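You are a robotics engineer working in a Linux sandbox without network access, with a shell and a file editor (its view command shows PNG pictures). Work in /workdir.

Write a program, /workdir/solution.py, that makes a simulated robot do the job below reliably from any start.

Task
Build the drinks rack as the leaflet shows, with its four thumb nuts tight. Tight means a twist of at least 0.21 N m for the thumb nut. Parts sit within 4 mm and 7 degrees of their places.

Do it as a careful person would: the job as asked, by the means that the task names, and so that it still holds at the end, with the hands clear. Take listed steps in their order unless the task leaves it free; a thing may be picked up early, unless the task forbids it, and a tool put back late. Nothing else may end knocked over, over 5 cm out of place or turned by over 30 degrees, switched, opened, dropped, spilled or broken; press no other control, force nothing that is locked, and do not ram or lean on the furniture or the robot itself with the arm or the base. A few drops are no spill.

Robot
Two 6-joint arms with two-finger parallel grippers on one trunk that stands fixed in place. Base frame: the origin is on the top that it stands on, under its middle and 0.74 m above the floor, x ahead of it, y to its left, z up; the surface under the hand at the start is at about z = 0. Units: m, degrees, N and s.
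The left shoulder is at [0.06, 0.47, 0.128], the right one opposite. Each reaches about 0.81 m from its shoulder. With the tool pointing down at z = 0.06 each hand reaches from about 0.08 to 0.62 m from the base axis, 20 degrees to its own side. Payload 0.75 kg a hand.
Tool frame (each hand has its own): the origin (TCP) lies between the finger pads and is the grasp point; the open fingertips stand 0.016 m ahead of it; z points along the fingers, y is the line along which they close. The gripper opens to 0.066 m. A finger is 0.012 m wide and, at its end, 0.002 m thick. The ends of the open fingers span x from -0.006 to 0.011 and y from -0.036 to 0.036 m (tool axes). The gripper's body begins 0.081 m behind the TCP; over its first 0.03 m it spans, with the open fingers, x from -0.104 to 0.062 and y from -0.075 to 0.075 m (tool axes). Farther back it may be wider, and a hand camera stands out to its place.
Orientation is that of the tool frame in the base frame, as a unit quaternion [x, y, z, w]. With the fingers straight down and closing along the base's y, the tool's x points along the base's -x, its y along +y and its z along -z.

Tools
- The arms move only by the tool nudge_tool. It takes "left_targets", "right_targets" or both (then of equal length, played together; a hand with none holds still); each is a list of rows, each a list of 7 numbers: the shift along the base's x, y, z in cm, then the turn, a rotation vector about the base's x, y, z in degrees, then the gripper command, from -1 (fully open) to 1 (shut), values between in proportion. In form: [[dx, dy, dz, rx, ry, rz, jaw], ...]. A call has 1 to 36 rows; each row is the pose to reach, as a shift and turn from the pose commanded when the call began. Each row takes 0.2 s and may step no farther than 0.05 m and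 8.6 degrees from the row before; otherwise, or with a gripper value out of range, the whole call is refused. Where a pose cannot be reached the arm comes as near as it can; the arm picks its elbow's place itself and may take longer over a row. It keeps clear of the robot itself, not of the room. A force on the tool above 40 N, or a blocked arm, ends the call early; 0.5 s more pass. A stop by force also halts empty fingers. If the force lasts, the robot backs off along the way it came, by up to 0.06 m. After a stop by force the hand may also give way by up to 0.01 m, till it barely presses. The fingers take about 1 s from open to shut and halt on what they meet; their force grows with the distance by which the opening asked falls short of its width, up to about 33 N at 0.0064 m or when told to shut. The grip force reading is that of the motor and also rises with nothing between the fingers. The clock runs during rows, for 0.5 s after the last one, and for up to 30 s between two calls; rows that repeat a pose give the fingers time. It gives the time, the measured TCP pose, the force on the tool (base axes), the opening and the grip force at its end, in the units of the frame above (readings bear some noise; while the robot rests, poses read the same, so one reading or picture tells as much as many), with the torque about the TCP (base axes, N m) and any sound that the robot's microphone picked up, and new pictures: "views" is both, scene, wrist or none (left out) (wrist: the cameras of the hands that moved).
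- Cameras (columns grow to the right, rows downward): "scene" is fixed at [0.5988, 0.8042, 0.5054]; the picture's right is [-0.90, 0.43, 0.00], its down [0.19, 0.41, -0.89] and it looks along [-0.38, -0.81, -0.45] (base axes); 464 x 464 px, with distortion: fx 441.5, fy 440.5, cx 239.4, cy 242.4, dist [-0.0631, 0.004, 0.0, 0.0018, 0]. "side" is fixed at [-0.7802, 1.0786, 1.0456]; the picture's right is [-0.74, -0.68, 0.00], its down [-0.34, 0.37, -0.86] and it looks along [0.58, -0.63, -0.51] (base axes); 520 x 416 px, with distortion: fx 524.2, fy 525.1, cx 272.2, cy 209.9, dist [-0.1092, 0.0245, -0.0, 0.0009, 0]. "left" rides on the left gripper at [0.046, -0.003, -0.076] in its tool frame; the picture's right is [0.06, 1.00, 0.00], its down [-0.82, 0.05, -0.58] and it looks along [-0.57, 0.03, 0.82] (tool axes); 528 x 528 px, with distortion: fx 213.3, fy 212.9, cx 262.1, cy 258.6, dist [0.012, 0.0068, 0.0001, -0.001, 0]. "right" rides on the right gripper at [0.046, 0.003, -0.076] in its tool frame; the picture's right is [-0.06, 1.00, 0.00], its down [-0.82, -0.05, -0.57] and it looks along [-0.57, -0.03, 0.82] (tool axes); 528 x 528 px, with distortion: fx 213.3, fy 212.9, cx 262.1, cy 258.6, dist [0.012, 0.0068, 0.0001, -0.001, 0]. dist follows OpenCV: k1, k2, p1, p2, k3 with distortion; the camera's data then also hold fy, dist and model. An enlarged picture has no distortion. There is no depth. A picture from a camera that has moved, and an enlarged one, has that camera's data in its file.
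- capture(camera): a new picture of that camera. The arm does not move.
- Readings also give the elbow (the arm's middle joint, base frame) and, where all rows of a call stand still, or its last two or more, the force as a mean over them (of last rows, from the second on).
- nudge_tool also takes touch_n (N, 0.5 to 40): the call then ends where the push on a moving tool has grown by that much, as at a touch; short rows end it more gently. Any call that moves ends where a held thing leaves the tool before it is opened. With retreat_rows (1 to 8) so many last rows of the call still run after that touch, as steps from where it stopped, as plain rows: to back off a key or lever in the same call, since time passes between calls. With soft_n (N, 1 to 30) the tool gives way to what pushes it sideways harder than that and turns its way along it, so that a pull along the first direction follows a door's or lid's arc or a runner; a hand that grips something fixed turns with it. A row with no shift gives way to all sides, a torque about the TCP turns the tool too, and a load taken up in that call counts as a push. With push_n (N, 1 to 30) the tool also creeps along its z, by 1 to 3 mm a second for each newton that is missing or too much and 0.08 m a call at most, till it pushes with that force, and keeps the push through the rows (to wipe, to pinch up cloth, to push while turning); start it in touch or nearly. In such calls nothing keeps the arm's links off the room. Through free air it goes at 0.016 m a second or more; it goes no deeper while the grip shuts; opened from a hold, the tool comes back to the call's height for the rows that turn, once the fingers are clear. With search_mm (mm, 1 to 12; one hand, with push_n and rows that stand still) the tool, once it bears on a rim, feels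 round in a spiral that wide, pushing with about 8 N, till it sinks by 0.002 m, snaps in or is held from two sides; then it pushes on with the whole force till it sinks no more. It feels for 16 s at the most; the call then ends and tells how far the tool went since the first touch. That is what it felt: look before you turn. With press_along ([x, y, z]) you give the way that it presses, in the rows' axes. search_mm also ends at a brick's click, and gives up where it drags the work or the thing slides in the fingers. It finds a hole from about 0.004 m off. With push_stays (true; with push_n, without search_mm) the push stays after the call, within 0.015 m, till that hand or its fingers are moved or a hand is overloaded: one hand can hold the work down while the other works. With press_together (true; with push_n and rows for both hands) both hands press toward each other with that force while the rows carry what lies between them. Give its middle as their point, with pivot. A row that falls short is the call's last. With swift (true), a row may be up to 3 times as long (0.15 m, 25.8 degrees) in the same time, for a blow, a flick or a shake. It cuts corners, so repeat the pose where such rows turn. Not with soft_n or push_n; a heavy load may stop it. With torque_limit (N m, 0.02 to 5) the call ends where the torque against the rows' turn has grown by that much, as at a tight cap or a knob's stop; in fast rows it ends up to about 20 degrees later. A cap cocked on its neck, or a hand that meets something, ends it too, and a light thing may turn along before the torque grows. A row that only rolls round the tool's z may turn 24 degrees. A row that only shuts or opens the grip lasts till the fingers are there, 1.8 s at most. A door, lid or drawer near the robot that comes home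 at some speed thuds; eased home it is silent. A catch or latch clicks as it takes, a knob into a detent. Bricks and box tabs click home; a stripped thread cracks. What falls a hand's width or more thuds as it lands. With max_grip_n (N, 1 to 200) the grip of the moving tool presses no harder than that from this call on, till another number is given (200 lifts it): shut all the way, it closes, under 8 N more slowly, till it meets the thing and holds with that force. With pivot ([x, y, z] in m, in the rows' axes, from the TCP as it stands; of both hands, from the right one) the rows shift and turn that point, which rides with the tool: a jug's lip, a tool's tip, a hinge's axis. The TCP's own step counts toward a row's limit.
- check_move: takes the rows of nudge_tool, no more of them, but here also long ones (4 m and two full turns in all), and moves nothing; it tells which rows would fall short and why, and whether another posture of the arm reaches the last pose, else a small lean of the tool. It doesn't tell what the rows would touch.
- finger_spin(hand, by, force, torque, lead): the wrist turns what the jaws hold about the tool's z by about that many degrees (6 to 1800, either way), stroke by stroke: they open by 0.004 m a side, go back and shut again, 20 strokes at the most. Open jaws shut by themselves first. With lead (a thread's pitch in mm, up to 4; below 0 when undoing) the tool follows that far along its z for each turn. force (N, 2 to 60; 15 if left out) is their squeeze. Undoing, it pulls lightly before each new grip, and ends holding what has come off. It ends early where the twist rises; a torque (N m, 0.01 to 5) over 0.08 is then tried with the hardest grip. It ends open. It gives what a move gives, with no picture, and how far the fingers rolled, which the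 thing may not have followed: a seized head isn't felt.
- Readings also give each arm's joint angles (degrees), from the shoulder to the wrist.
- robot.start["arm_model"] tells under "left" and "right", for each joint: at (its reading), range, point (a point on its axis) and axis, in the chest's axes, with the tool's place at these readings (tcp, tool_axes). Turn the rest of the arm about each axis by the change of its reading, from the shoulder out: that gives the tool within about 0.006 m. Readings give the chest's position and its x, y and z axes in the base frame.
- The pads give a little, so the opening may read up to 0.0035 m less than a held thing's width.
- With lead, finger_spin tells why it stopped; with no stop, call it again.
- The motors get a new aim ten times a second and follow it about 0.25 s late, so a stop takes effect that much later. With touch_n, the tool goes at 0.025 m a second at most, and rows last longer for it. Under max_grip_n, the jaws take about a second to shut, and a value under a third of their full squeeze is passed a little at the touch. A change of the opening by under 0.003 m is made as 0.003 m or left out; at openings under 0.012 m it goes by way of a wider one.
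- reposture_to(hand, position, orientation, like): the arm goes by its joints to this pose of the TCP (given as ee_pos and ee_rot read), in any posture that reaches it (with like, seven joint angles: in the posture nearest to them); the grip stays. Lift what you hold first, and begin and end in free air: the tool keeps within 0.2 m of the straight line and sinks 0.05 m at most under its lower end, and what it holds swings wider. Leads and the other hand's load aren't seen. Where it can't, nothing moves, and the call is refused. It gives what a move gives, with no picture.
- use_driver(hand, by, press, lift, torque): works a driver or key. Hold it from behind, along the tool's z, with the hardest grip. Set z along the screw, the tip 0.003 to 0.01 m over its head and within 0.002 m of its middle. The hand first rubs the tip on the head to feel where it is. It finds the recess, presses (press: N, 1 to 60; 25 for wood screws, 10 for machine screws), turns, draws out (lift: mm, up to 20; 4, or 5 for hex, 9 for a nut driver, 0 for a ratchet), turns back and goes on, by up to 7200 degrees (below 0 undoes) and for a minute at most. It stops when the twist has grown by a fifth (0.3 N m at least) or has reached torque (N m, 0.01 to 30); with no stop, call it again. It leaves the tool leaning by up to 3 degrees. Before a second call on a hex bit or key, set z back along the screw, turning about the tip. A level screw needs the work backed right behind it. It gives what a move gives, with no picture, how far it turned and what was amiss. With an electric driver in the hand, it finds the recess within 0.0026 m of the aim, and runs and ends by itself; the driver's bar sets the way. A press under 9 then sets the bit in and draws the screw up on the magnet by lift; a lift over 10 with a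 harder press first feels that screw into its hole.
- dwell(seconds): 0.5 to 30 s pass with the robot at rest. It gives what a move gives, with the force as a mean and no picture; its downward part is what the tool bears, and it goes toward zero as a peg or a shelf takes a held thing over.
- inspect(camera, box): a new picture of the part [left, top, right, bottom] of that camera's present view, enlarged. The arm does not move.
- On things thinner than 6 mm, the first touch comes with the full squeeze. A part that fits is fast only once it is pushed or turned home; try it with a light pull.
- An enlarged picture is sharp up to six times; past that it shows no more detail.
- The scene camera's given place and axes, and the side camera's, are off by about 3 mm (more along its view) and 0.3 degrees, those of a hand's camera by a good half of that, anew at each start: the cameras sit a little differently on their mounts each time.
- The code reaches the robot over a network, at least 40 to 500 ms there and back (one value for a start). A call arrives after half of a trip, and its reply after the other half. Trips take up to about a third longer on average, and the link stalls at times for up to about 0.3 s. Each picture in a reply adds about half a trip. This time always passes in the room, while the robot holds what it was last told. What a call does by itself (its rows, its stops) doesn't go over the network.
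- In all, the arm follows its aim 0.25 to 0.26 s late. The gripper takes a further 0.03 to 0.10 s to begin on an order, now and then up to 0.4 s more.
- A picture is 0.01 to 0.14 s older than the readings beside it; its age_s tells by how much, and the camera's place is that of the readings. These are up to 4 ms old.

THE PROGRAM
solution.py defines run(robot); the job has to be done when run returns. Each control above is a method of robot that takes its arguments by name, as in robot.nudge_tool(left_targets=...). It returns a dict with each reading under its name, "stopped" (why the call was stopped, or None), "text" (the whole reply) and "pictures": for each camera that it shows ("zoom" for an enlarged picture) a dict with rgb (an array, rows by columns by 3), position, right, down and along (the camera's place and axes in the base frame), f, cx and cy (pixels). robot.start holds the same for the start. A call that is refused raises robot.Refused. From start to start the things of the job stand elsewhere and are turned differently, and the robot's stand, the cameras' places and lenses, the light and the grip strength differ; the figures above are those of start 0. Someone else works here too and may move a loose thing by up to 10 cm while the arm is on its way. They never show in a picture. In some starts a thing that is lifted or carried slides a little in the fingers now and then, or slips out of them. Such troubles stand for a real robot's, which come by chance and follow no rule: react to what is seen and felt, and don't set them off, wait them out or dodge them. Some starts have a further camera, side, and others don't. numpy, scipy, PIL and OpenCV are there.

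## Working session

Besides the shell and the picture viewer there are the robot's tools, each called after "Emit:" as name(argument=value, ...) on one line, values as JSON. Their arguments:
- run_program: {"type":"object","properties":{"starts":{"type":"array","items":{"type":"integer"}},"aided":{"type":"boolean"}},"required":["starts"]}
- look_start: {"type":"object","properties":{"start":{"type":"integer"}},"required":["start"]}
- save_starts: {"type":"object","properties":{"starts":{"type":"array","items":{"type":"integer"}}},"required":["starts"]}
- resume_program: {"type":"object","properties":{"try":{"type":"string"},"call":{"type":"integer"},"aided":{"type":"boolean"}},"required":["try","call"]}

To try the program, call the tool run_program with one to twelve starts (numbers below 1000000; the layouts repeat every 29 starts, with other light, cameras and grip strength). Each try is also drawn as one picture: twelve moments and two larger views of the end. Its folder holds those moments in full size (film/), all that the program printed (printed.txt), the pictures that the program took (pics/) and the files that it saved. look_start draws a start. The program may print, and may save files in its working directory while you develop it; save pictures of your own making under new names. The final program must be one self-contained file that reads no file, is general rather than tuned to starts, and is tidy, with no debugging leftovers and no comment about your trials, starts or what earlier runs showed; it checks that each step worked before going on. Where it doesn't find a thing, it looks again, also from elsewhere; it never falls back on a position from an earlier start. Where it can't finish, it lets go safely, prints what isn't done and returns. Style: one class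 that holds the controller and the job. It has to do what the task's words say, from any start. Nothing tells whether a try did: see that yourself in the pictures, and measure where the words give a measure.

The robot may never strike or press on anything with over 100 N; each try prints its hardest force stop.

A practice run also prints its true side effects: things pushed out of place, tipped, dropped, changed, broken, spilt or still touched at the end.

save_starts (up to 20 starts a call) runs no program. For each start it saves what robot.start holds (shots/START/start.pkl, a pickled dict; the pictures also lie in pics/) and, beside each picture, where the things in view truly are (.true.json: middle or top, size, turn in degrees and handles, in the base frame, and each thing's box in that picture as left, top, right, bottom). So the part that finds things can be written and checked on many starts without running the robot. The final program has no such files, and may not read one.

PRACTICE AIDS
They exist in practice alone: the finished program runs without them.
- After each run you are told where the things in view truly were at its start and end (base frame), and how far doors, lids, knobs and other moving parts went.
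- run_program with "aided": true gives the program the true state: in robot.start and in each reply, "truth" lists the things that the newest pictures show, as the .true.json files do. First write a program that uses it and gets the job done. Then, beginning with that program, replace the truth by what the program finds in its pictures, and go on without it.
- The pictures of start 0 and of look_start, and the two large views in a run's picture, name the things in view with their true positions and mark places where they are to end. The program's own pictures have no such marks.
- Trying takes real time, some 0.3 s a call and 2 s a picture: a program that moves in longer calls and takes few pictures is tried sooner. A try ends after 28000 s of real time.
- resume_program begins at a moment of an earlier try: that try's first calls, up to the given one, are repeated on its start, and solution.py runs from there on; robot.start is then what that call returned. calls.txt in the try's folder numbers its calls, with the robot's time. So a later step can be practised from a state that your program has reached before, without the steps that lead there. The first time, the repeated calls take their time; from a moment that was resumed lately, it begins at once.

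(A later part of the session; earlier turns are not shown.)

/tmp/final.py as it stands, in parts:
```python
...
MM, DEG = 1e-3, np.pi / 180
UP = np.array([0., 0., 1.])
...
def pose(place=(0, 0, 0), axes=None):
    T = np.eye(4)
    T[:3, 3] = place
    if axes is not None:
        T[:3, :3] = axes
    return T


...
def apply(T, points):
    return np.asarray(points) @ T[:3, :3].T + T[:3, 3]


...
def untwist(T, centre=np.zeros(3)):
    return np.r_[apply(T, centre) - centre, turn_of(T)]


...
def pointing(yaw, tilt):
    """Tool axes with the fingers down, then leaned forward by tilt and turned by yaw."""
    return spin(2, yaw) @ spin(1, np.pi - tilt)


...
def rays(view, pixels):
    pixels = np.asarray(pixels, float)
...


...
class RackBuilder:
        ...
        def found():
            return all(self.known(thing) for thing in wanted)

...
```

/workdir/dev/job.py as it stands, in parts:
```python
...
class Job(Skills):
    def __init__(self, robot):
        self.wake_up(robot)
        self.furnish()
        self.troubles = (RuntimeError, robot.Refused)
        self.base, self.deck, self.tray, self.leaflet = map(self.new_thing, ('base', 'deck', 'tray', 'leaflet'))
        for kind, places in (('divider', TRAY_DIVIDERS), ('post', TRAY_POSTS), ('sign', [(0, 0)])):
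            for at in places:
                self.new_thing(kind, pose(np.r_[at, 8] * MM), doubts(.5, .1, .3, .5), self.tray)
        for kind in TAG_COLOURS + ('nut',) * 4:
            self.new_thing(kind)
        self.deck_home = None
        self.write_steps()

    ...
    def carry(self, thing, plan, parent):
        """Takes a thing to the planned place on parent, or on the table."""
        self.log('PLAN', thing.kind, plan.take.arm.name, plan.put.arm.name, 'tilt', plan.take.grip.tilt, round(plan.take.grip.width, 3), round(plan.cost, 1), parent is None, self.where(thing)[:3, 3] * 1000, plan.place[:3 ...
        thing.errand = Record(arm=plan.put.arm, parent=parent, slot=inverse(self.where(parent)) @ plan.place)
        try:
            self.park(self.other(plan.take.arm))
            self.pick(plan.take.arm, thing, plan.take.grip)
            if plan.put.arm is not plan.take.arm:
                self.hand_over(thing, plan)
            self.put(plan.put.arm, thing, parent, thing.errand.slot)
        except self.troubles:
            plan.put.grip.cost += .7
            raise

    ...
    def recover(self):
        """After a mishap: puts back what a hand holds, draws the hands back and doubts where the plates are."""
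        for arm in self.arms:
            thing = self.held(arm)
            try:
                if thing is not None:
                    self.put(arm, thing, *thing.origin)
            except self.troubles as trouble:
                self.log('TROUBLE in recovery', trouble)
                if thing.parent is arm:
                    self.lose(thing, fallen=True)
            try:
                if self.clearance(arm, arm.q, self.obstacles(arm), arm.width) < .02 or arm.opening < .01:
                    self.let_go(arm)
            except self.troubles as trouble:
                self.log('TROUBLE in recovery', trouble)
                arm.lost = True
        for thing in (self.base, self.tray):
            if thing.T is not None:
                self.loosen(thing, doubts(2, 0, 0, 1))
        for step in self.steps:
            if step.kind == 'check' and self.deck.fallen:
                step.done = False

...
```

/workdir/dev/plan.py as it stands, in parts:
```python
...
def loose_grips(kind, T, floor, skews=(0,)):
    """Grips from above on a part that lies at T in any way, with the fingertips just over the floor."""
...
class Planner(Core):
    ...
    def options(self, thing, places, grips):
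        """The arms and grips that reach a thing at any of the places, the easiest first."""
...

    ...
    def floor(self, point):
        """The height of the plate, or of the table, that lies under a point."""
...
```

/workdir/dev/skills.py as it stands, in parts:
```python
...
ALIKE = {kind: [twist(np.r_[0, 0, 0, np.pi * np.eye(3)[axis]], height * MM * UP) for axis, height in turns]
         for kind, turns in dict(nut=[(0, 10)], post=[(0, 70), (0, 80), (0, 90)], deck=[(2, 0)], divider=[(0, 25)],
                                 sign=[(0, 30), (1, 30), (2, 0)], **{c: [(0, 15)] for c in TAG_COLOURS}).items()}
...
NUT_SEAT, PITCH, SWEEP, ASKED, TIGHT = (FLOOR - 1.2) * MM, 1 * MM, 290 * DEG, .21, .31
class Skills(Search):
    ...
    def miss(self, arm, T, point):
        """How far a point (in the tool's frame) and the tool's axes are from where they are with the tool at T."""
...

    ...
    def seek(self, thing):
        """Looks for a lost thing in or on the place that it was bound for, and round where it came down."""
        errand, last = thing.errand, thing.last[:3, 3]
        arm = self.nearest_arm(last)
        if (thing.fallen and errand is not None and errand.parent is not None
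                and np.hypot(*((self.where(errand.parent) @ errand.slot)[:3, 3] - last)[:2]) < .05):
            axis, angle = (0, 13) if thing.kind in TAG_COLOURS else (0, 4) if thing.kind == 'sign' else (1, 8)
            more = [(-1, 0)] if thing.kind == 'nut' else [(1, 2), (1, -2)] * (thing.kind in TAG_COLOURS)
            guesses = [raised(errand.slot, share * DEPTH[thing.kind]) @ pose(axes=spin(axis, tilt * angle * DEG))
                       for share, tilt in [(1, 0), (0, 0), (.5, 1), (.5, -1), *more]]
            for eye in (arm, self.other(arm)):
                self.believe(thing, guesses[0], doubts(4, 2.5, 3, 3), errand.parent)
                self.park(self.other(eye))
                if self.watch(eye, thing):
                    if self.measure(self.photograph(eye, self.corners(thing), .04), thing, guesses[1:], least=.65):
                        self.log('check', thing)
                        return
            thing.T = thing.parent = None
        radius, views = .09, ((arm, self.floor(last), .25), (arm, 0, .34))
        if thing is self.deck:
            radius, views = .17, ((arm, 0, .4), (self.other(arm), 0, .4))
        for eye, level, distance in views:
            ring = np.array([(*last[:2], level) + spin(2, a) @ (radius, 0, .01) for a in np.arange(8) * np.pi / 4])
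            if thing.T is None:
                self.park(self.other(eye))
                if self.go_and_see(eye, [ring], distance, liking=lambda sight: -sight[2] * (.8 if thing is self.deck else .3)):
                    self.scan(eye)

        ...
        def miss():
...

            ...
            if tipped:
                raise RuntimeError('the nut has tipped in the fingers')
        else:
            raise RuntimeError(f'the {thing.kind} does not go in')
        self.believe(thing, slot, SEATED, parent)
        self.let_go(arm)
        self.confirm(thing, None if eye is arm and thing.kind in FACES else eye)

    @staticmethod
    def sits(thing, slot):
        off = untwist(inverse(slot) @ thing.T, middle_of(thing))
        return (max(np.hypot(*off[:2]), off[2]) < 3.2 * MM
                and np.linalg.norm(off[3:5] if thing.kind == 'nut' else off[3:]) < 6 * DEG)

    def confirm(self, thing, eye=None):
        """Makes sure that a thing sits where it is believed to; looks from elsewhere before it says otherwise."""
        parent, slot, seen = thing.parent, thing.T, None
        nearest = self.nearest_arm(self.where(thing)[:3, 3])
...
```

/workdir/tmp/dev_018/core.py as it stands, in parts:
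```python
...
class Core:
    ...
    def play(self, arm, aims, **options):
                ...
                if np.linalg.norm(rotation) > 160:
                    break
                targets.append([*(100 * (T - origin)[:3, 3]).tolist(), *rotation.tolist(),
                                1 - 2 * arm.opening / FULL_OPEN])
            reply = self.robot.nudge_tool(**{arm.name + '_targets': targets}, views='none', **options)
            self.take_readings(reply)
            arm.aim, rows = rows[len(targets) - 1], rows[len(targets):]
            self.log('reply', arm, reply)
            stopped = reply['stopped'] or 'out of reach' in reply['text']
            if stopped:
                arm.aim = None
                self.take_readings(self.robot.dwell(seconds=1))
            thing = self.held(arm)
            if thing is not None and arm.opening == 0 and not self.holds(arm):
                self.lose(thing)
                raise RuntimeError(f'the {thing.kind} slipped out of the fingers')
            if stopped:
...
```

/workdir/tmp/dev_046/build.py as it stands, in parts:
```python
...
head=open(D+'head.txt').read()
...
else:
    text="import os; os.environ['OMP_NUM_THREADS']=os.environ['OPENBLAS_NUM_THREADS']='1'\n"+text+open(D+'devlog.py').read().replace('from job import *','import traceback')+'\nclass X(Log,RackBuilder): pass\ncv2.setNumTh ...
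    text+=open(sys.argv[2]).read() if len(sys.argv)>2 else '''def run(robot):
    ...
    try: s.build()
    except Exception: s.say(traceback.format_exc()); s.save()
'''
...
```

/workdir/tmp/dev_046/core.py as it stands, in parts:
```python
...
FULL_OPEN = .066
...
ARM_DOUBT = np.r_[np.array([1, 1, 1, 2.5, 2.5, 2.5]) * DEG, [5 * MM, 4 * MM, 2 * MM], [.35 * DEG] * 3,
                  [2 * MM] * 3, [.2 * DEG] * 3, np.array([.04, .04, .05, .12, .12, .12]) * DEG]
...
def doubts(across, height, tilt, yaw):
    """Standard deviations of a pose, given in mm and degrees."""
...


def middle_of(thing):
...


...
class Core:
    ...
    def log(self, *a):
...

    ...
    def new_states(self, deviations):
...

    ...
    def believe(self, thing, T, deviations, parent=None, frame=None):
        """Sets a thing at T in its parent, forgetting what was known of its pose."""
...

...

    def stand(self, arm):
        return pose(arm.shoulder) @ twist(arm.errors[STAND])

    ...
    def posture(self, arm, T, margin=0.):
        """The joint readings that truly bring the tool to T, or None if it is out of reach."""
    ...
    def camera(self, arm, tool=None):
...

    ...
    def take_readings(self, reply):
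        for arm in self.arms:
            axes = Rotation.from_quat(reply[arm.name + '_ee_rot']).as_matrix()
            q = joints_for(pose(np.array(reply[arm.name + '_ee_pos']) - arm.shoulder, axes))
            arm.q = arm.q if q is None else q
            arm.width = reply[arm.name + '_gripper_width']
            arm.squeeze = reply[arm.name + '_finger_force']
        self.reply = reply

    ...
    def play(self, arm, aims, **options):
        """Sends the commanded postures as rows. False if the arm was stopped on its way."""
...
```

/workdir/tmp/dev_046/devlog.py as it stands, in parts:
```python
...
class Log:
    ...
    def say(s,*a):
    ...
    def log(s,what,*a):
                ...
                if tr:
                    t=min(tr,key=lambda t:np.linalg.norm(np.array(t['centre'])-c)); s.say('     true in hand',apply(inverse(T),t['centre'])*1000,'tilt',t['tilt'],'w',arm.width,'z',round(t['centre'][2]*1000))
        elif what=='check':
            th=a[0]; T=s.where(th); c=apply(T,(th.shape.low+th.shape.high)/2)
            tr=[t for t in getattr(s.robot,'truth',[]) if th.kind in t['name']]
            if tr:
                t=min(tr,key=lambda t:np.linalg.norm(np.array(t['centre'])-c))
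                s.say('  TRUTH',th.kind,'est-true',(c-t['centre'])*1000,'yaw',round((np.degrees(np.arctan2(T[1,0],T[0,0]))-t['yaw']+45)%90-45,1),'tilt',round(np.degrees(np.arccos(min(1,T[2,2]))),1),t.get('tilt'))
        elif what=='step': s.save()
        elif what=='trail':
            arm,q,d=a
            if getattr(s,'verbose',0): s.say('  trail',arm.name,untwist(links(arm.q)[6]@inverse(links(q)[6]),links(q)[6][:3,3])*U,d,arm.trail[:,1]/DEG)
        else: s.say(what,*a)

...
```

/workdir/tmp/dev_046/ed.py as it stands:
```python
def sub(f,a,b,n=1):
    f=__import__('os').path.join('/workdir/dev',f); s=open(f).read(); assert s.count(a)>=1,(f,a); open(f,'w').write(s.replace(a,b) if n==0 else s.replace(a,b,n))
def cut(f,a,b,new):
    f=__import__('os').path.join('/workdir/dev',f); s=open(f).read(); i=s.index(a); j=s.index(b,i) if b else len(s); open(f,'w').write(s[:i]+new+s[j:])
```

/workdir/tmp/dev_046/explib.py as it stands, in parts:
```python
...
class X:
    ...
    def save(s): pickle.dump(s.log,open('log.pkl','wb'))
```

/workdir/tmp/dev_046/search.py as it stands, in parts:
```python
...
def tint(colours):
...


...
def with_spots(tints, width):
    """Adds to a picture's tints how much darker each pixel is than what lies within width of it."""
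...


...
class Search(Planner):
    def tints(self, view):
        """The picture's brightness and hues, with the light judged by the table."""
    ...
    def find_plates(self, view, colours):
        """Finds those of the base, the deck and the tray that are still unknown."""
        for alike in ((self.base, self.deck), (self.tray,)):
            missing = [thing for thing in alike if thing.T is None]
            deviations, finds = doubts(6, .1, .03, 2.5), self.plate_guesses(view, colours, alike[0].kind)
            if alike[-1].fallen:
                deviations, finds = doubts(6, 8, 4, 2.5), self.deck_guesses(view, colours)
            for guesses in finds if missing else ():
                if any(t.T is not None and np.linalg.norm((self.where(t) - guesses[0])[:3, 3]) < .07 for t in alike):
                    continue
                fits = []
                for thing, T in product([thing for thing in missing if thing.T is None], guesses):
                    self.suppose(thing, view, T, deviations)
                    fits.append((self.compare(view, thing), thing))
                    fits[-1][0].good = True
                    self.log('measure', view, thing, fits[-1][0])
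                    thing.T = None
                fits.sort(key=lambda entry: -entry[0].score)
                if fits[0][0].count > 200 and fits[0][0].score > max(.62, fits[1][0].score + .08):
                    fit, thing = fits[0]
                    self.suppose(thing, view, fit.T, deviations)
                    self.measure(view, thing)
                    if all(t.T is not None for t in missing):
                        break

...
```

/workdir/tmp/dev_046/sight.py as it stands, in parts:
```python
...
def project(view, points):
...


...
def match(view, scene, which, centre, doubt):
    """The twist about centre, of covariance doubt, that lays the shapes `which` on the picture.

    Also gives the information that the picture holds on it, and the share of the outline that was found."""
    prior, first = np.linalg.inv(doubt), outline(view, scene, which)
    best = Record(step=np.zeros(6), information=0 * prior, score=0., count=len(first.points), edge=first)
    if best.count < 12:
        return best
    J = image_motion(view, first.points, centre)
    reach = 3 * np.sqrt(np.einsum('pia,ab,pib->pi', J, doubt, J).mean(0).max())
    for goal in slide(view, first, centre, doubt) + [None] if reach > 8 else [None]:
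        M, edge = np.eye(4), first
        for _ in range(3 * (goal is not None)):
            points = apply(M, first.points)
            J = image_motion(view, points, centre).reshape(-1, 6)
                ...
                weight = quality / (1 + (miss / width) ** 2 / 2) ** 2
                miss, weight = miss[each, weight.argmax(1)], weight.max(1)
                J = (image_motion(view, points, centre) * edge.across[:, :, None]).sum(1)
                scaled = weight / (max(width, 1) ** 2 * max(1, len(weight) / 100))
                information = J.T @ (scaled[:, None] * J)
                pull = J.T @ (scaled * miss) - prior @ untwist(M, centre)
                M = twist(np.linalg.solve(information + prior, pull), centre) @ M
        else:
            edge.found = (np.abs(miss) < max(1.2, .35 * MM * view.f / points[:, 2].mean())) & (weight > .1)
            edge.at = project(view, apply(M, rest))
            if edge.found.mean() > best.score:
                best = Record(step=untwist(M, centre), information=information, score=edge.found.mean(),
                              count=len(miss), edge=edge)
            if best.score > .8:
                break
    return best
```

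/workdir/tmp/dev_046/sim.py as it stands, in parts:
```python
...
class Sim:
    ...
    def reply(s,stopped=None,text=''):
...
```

View /workdir/tmp/t.png

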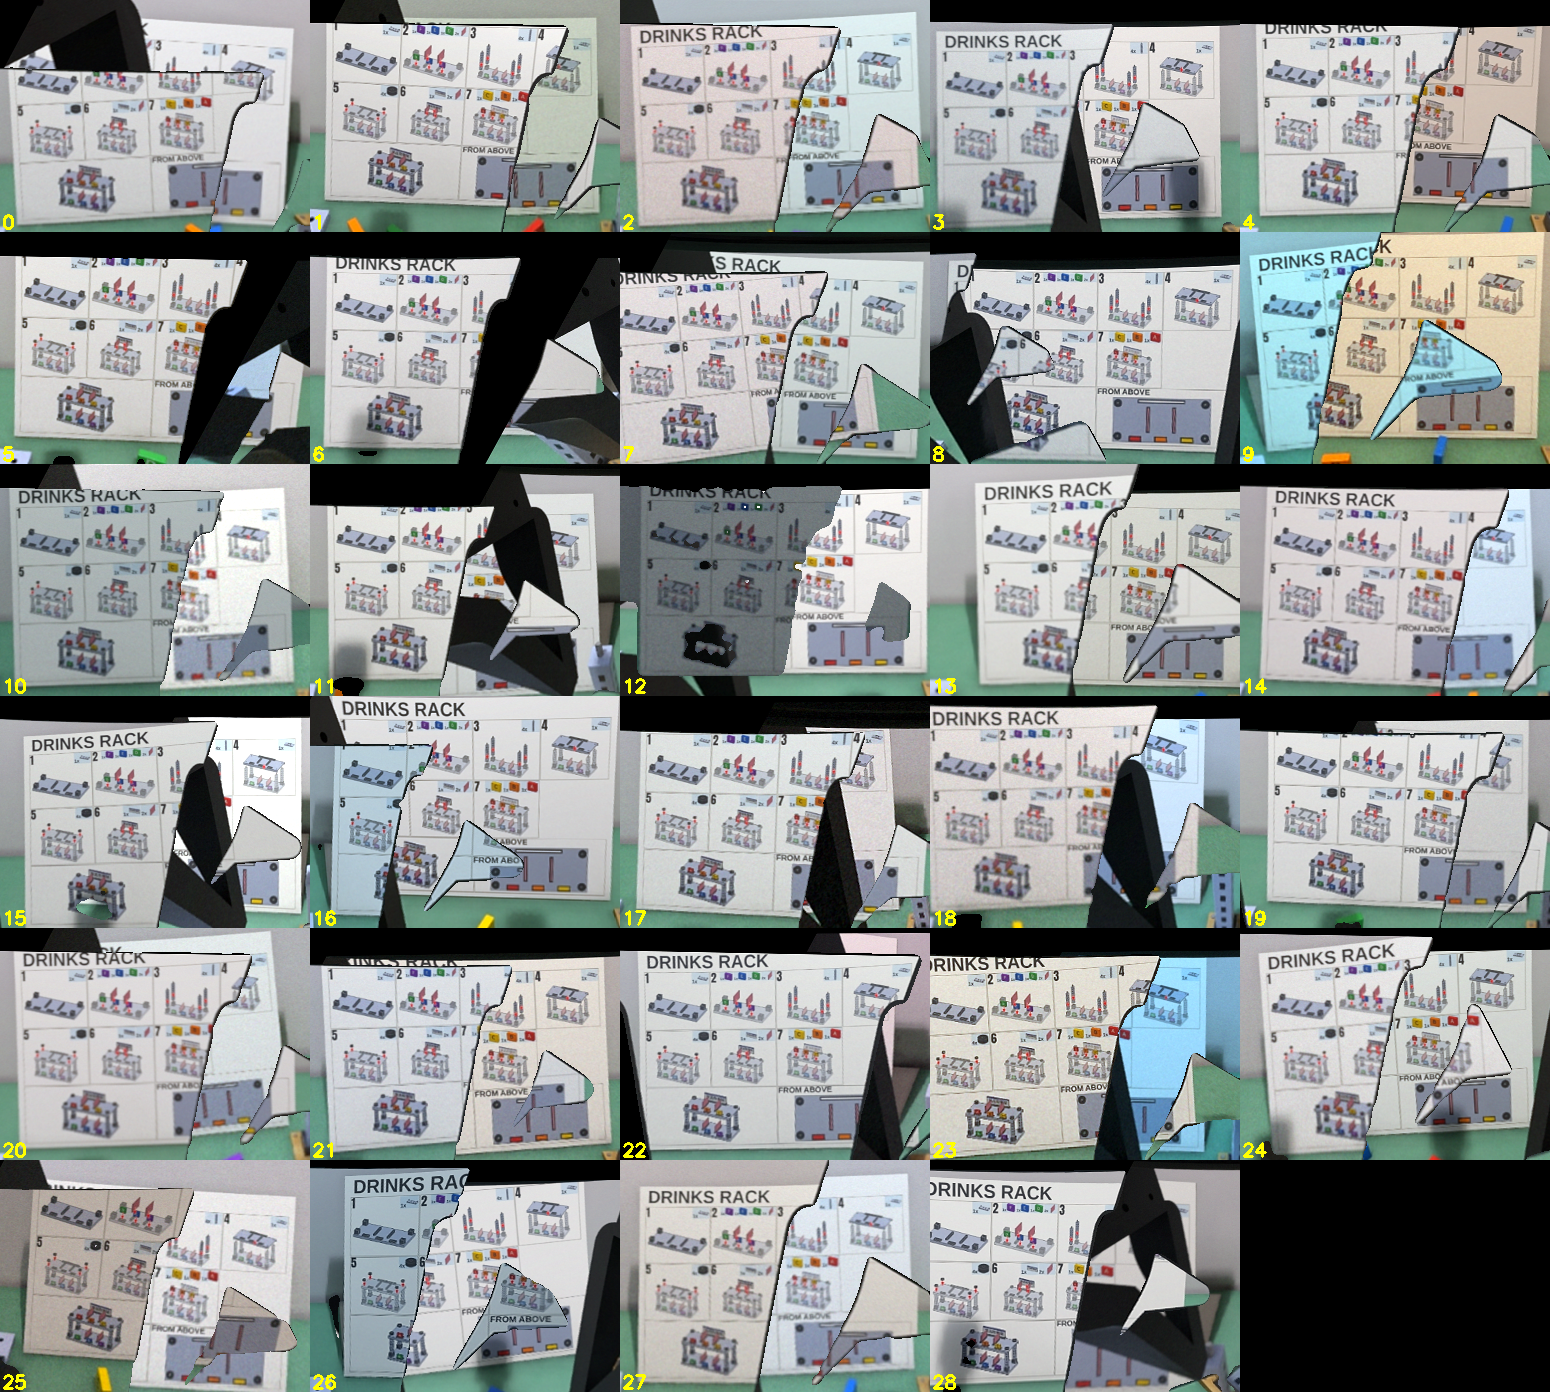

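```bash
cd /workdir; cp -r dev tmp/dev_047; python3 - <<'E'
import sys; sys.path.insert(0,'dev')
from ed import *
open('dev/head.txt','w').write('''"""Builds the two-tier drinks rack of the leaflet and tightens its four thumb nuts.

The arms' readings are off by some millimetres and degrees, so the hands' cameras guide them: the edges of
the parts' shapes are matched to enlarged pictures, and one Kalman filter keeps the poses of all parts together
with the errors of each arm. Every part is found, gripped, measured in the fingers, lined up, set in and looked at
again before the next step begins. A part that has been moved or has fallen is looked for anew.
"""

''')
sub('sight.py',"""    best = Record(step=np.zeros(6), information=0 * prior, score=0., count=len(first.points), edge=first)
""","""    best = Record(step=np.zeros(6), information=0 * prior, score=0., count=len(first.points))
    best.edge = first  # LOG
""")
cut('sight.py',"            edge.found = (np.abs(miss)","            if best.score > .8:","""            found = (np.abs(miss) < max(1.2, .35 * MM * view.f / points[:, 2].mean())) & (weight > .1)
            if found.mean() > best.score:
                best = Record(step=untwist(M, centre), information=information, score=found.mean(), count=len(miss))
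                best.edge, edge.found, edge.at = edge, found, project(view, apply(M, rest))  # LOG
""")
sub('search.py',"fits[-1][0].good = True","fits[-1][0].good = True  # LOG")
sub('core.py',"            arm.squeeze = reply[arm.name + '_finger_force']\n","            arm.squeeze = reply[arm.name + '_finger_force']  # LOG\n")
sub('job.py',"        self.troubles = (RuntimeError, robot.Refused)\n","")
sub('job.py',"except self.troubles","except Exception",0)
sub('job.py',"""                self.log('TROUBLE in recovery', trouble)
                if thing.parent""","""                self.log('TROUBLE in recovery', trouble)
                print(f'The {thing.kind} cannot be put back: {trouble}.')
                if thing.parent""")
sub('job.py',"""                self.log('TROUBLE in recovery', trouble)
                arm.lost""","""                self.log('TROUBLE in recovery', trouble)
                print(f'The {arm.name} hand cannot draw back: {trouble}.')
                arm.lost""")
sub('devlog.py',"        elif what=='step': s.save()\n","""        elif what=='step': s.save()
        elif what.startswith('TROUBLE') and not isinstance(a[0],RuntimeError): s.say(what,'ODD',repr(a[0]),''.join(__import__('traceback').format_exception(a[0])))
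""")
E
grep -n "arm.stop\|\.stop\b" dev/{core,skills,job}.py; OUT=/tmp/final.py python3 dev/build.py final; python3 -m py_compile /tmp/final.py; wc /tmp/final.py; awk 'length>120{print FILENAME":"NR": "length}' /tmp/final.py | wc -l; awk '{print length}' /tmp/final.py | sort -n | tail -3; python3 -m pyflakes --version
```

```text
dev/core.py:307:            arm.stop = reply['stopped'] or ('out of reach' if 'out of reach' in reply['text'] else '')
dev/core.py:310:            if arm.stop:
dev/core.py:318:            if arm.stop:
  2270  15499 125556 /tmp/final.py
14
125
126
127
python3.13: No module named pyflakes
```

```bash
cd /workdir; cat > dev/lint.py <<'E'
import ast,sys,collections,re
src=open(sys.argv[1]).read(); tree=ast.parse(src)
loads=collections.Counter(n.id for n in ast.walk(tree) if isinstance(n,ast.Name) and isinstance(n.ctx,ast.Load))
aloads=collections.Counter(n.attr for n in ast.walk(tree) if isinstance(n,ast.Attribute) and isinstance(n.ctx,ast.Load))
for n in tree.body:
    names=[]
    if isinstance(n,(ast.FunctionDef,ast.ClassDef)): names=[n.name]
    elif isinstance(n,ast.Assign): names=[m.id for t in n.targets for m in ast.walk(t) if isinstance(m,ast.Name) and isinstance(m.ctx,ast.Store)]
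    elif isinstance(n,(ast.Import,ast.ImportFrom)): names=[a.asname or a.name for a in n.names]
    for x in names:
        if not loads[x] and x!='run': print('unused top',x)
    if isinstance(n,ast.ClassDef):
        for m in n.body:
            if isinstance(m,ast.FunctionDef) and not aloads[m.name] and m.name!='__init__': print('unused method',m.name)
for f in ast.walk(tree):
    if isinstance(f,ast.FunctionDef):
        L={n.id for n in ast.walk(f) if isinstance(n,ast.Name) and isinstance(n.ctx,ast.Load)}
        S={n.id for n in ast.walk(f) if isinstance(n,ast.Name) and isinstance(n.ctx,ast.Store)}|{a.arg for a in f.args.args}|{h.name for h in ast.walk(f) if isinstance(h,ast.ExceptHandler) and h.name}
        if S-L-{'_'}: print('unused local',f.name,S-L-{'_'})
st={n.attr for n in ast.walk(tree) if isinstance(n,ast.Attribute) and isinstance(n.ctx,ast.Store)}|{k.arg for n in ast.walk(tree) if isinstance(n,ast.Call) and getattr(n.func,'id','')=='Record' for k in n.keywords if k.arg}
print('unread attrs',[a for a in st if not aloads[a]])
for i,l in enumerate(src.split('\n'),1):
    if len(l)>120: print(i,len(l),l.strip()[:200])
    if re.search(r'\blog\(|LOG|\bU\b|TODO|debug',l): print('LEFT',i,l)
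E
python3 dev/lint.py /tmp/final.py; grep -n "COLOURS = " -A5 /tmp/final.py | head -8
```

```text
unused local stand {'self'}
unread attrs []
LEFT 310     before, after, _ = np.log(colour.reshape(3, -1, 3) + 8)
LEFT 345     image = np.log(cv2.GaussianBlur(view.image, (0, 0), .7 * stride + .3)[::stride, ::stride]) @ CONTRAST
433 121 TRAIL = np.array([[0, .26, 0, 0], [0, .15, .08, 0], [0, .35, 0, 0], [0, .13, 0, 0], [0, .1, 0, 0], [0, .28, 0, 0]]) * DEG
LEFT 600     return np.log(np.asarray(colours, np.float32) + 8) @ CONTRAST
629 122 return np.dstack([tints, (cv2.morphologyEx(light, cv2.MORPH_BLACKHAT, np.ones((width, width))) / .3 - .5).clip(0, 1)])
716 126 return Record(name=name, kind='arm', shoulder=shoulder, shape=SHAPES['grasp'], T=None, aim=None, rest=None, lost=True,
LEFT 801         U, _, V = np.linalg.svd(np.c_[picture['right'], picture['down'], picture['along']])
LEFT 802         return pose(picture['position'], U @ V)
1265 122 middle, top = apply(here, middle_of(thing)), max(np.r_[here[:3, :3].T, -here[:3, :3].T], key=lambda axis: axis[2])
1268 121 takes = self.options(thing, [here], loose_grips(thing.kind, here, self.floor(middle), (0, 15, -15, 30, -30, 45)))
LEFT 1297         tints = np.log(cv2.GaussianBlur(view.image, (0, 0), .6)) @ CONTRAST
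LEFT 1339         light = np.log(view.image.mean(2))
1363 121 yield [pose(places[best[0]], axes[best[0]] @ spin(2, half)) @ pose(-high[2] * UP) for half in (0, np.pi)]
1367 122 ways, camera = rays(view, np.dstack(np.meshgrid(*[np.arange(0, n, 2) for n in view.size]))), self.camera(view.arm)
1372 121 looks, known = with_spots(self.tints(view)[::2, ::2], width), with_spots(tint(colour).reshape(ways.shape), width)
1559 125 missing = [thing for thing in self.everything if thing.T is None and thing.kind == kind and not thing.fallen]
1681 127 if self.go_and_see(eye, [ring], distance, liking=lambda sight: -sight[2] * (.8 if thing is self.deck else .3)):
1729 121 T = pose(np.multiply(place, (1, side, 1)) + (x, y, z), pointing((side * yaw + turned) * DEG, tilt * DEG))
1762 122 self.believe(thing, believed @ ALIKE[thing.kind][np.argmax(merits) - 1], doubts(1.5, 1.5, 2, 2), thing.parent)
2020 122 return self.play(arm, [np.r_[aim[:4], aim[4] + nod * (np.cos(aim[5]) - np.cos(a)), a] for a in angles], **options)
2049 124 if np.hypot(*miss()[:2]) > 1.5 * MM or not -2.5 * MM < miss()[2] < (2.5 + 1.5 * (nut.T[2, 3] > NUT_SEAT + MM)) * MM:
135:COLOURS = dict(table=(97, 115, 102), plate=(160, 161, 173), card=(163, 159, 155), wood=(145, 126, 100),
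136-               nut=(50, 50, 50), divider=(170, 117, 124), red=(160, 72, 62), orange=(165, 110, 52),
137-               yellow=(178, 158, 57), green=(69, 130, 76), blue=(57, 92, 142), purple=(108, 82, 138),
138-               post=(150, 150, 163), sign=(175, 168, 162), wall=(88, 88, 95), stud=(120, 118, 118),
139-               hole=(18, 18, 18), finger=(45, 45, 45), stripe=(57, 62, 115), unknown=(np.nan,) * 3)
140-
--
478:TAG_COLOURS = ('green', 'blue', 'purple', 'red', 'orange', 'yellow')
```

```bash
cd /workdir; python3 - <<'E'
import sys; sys.path.insert(0,'dev')
from ed import *
sub('core.py',"[0, .35, 0, 0], [0, .13, 0, 0], [0, .1, 0, 0], [0, .28, 0, 0]]) * DEG","[0, .35, 0, 0], [0, .13, 0, 0], [0, .1, 0, 0],\n                  [0, .28, 0, 0]]) * DEG")
sub('search.py',"    return np.dstack([tints, (cv2.morphologyEx(light, cv2.MORPH_BLACKHAT, np.ones((width, width))) / .3 - .5).clip(0, 1)])",
"    darker = cv2.morphologyEx(light, cv2.MORPH_BLACKHAT, np.ones((width, width)))\n    return np.dstack([tints, (darker / .3 - .5).clip(0, 1)])")
sub('core.py',"""T=None, aim=None, rest=None, lost=True,
                      errors=np.zeros(len(ARM_DOUBT)), states=self.new_states(ARM_DOUBT), opening=FULL_OPEN,
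                      fingers_seen""","""T=None, aim=None, rest=None,
                      lost=True, errors=np.zeros(len(ARM_DOUBT)), states=self.new_states(ARM_DOUBT), opening=FULL_OPEN,
                      fingers_seen""")
sub('core.py',"    def stand(self, arm):","    @staticmethod\n    def stand(arm):")
sub('plan.py',"        middle, top = apply(here, middle_of(thing)), max(np.r_[here[:3, :3].T, -here[:3, :3].T], key=lambda axis: axis[2])\n",
"        top = max(np.r_[here[:3, :3].T, -here[:3, :3].T], key=lambda axis: axis[2])\n")
sub('plan.py',"        takes = self.options(thing, [here], loose_grips(thing.kind, here, self.floor(middle), (0, 15, -15, 30, -30, 45)))\n",
"        floor = self.floor(apply(here, middle_of(thing)))\n        takes = self.options(thing, [here], loose_grips(thing.kind, here, floor, (0, 15, -15, 30, -30, 45)))\n")
sub('search.py',"@ pose(-high[2] * UP) for half in (0, np.pi)]","@ pose(-high[2] * UP)\n                       for half in (0, np.pi)]")
sub('search.py',"        ways, camera = rays(view, np.dstack(np.meshgrid(*[np.arange(0, n, 2) for n in view.size]))), self.camera(view.arm)\n",
"        camera = self.camera(view.arm)\n        ways = rays(view, np.dstack(np.meshgrid(*[np.arange(0, n, 2) for n in view.size])))\n")
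sub('search.py',"        looks, known = with_spots(self.tints(view)[::2, ::2], width), with_spots(tint(colour).reshape(ways.shape), width)\n",
"        looks = with_spots(self.tints(view)[::2, ::2], width)\n        known = with_spots(tint(colour).reshape(ways.shape), width)\n")
sub('search.py',"missing = [thing for thing in self.everything if thing.T is None and thing.kind == kind and not thing.fallen]","missing = [t for t in self.everything if t.T is None and t.kind == kind and not t.fallen]")
sub('skills.py',"""        radius, views = .09, ((arm, self.floor(last), .25), (arm, 0, .34))
""","""        radius, steep, views = .09, .3, ((arm, self.floor(last), .25), (arm, 0, .34))
""")
sub('skills.py',"radius, views = .17, ((arm","radius, steep, views = .17, .8, ((arm")
sub('skills.py',"liking=lambda sight: -sight[2] * (.8 if thing is self.deck else .3)):","liking=lambda sight: -steep * sight[2]):")
sub('skills.py',"""                T = pose(np.multiply(place, (1, side, 1)) + (x, y, z), pointing((side * yaw + turned) * DEG, tilt * DEG))
                q = self.posture(arm, T)
""","""                axes = pointing((side * yaw + turned) * DEG, tilt * DEG)
                q = self.posture(arm, pose(np.multiply(place, (1, side, 1)) + (x, y, z), axes))
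""")
sub('skills.py',"""            self.believe(thing, believed @ ALIKE[thing.kind][np.argmax(merits) - 1], doubts(1.5, 1.5, 2, 2), thing.parent)
""","""            turned = believed @ ALIKE[thing.kind][np.argmax(merits) - 1]
            self.believe(thing, turned, doubts(1.5, 1.5, 2, 2), thing.parent)
""")
sub('skills.py',"""        return self.play(arm, [np.r_[aim[:4], aim[4] + nod * (np.cos(aim[5]) - np.cos(a)), a] for a in angles], **options)
""","""        aims = [np.r_[aim[:4], aim[4] + nod * (np.cos(aim[5]) - np.cos(a)), a] for a in angles]
        return self.play(arm, aims, **options)
""")
sub('skills.py',"""        if np.hypot(*miss()[:2]) > 1.5 * MM or not -2.5 * MM < miss()[2] < (2.5 + 1.5 * (nut.T[2, 3] > NUT_SEAT + MM)) * MM:
""","""        highest = 4 * MM if nut.T[2, 3] > NUT_SEAT + MM else 2.5 * MM
        if np.hypot(*miss()[:2]) > 1.5 * MM or not -2.5 * MM < miss()[2] < highest:
""")
sub('core.py',"arm.stop","stopped",0)
sub('core.py',"stopped = reply['stopped'] or ('out of reach' if 'out of reach' in reply['text'] else '')","stopped = reply['stopped'] or 'out of reach' in reply['text']")
E
OUT=/tmp/final.py python3 dev/build.py final; python3 dev/lint.py /tmp/final.py | grep -v "np.log\|U, _\|U @"; pkill -f dry.py; cat /tmp/dryA.txt /tmp/dryB.txt | grep -c True; cat /tmp/dryA.txt /tmp/dryB.txt | grep -v " True " | cut -c1-300; cat /tmp/dryA.txt /tmp/dryB.txt | grep  TROUBLE | cut -c1-300; timeout 200 python3 dev/dry.py 105 107 1 | cut -c1-200; python3 dev/build.py debug; python3 -m py_compile solution.py
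```

```text
unread attrs []
69
105 True 25 s slowest 2.3 dist 79 [('PINCH nut left 20 0.028 0.9 [ 0.14 -0.    0.  ]', 'PLAN nut right right tilt 0 0.028 '), ('PINCH orange right 0 0.02 3.2 [0.17 0.03 0.  ]', 'PLAN red left left til
106 True 23 s slowest 1.3 dist 71 []
```

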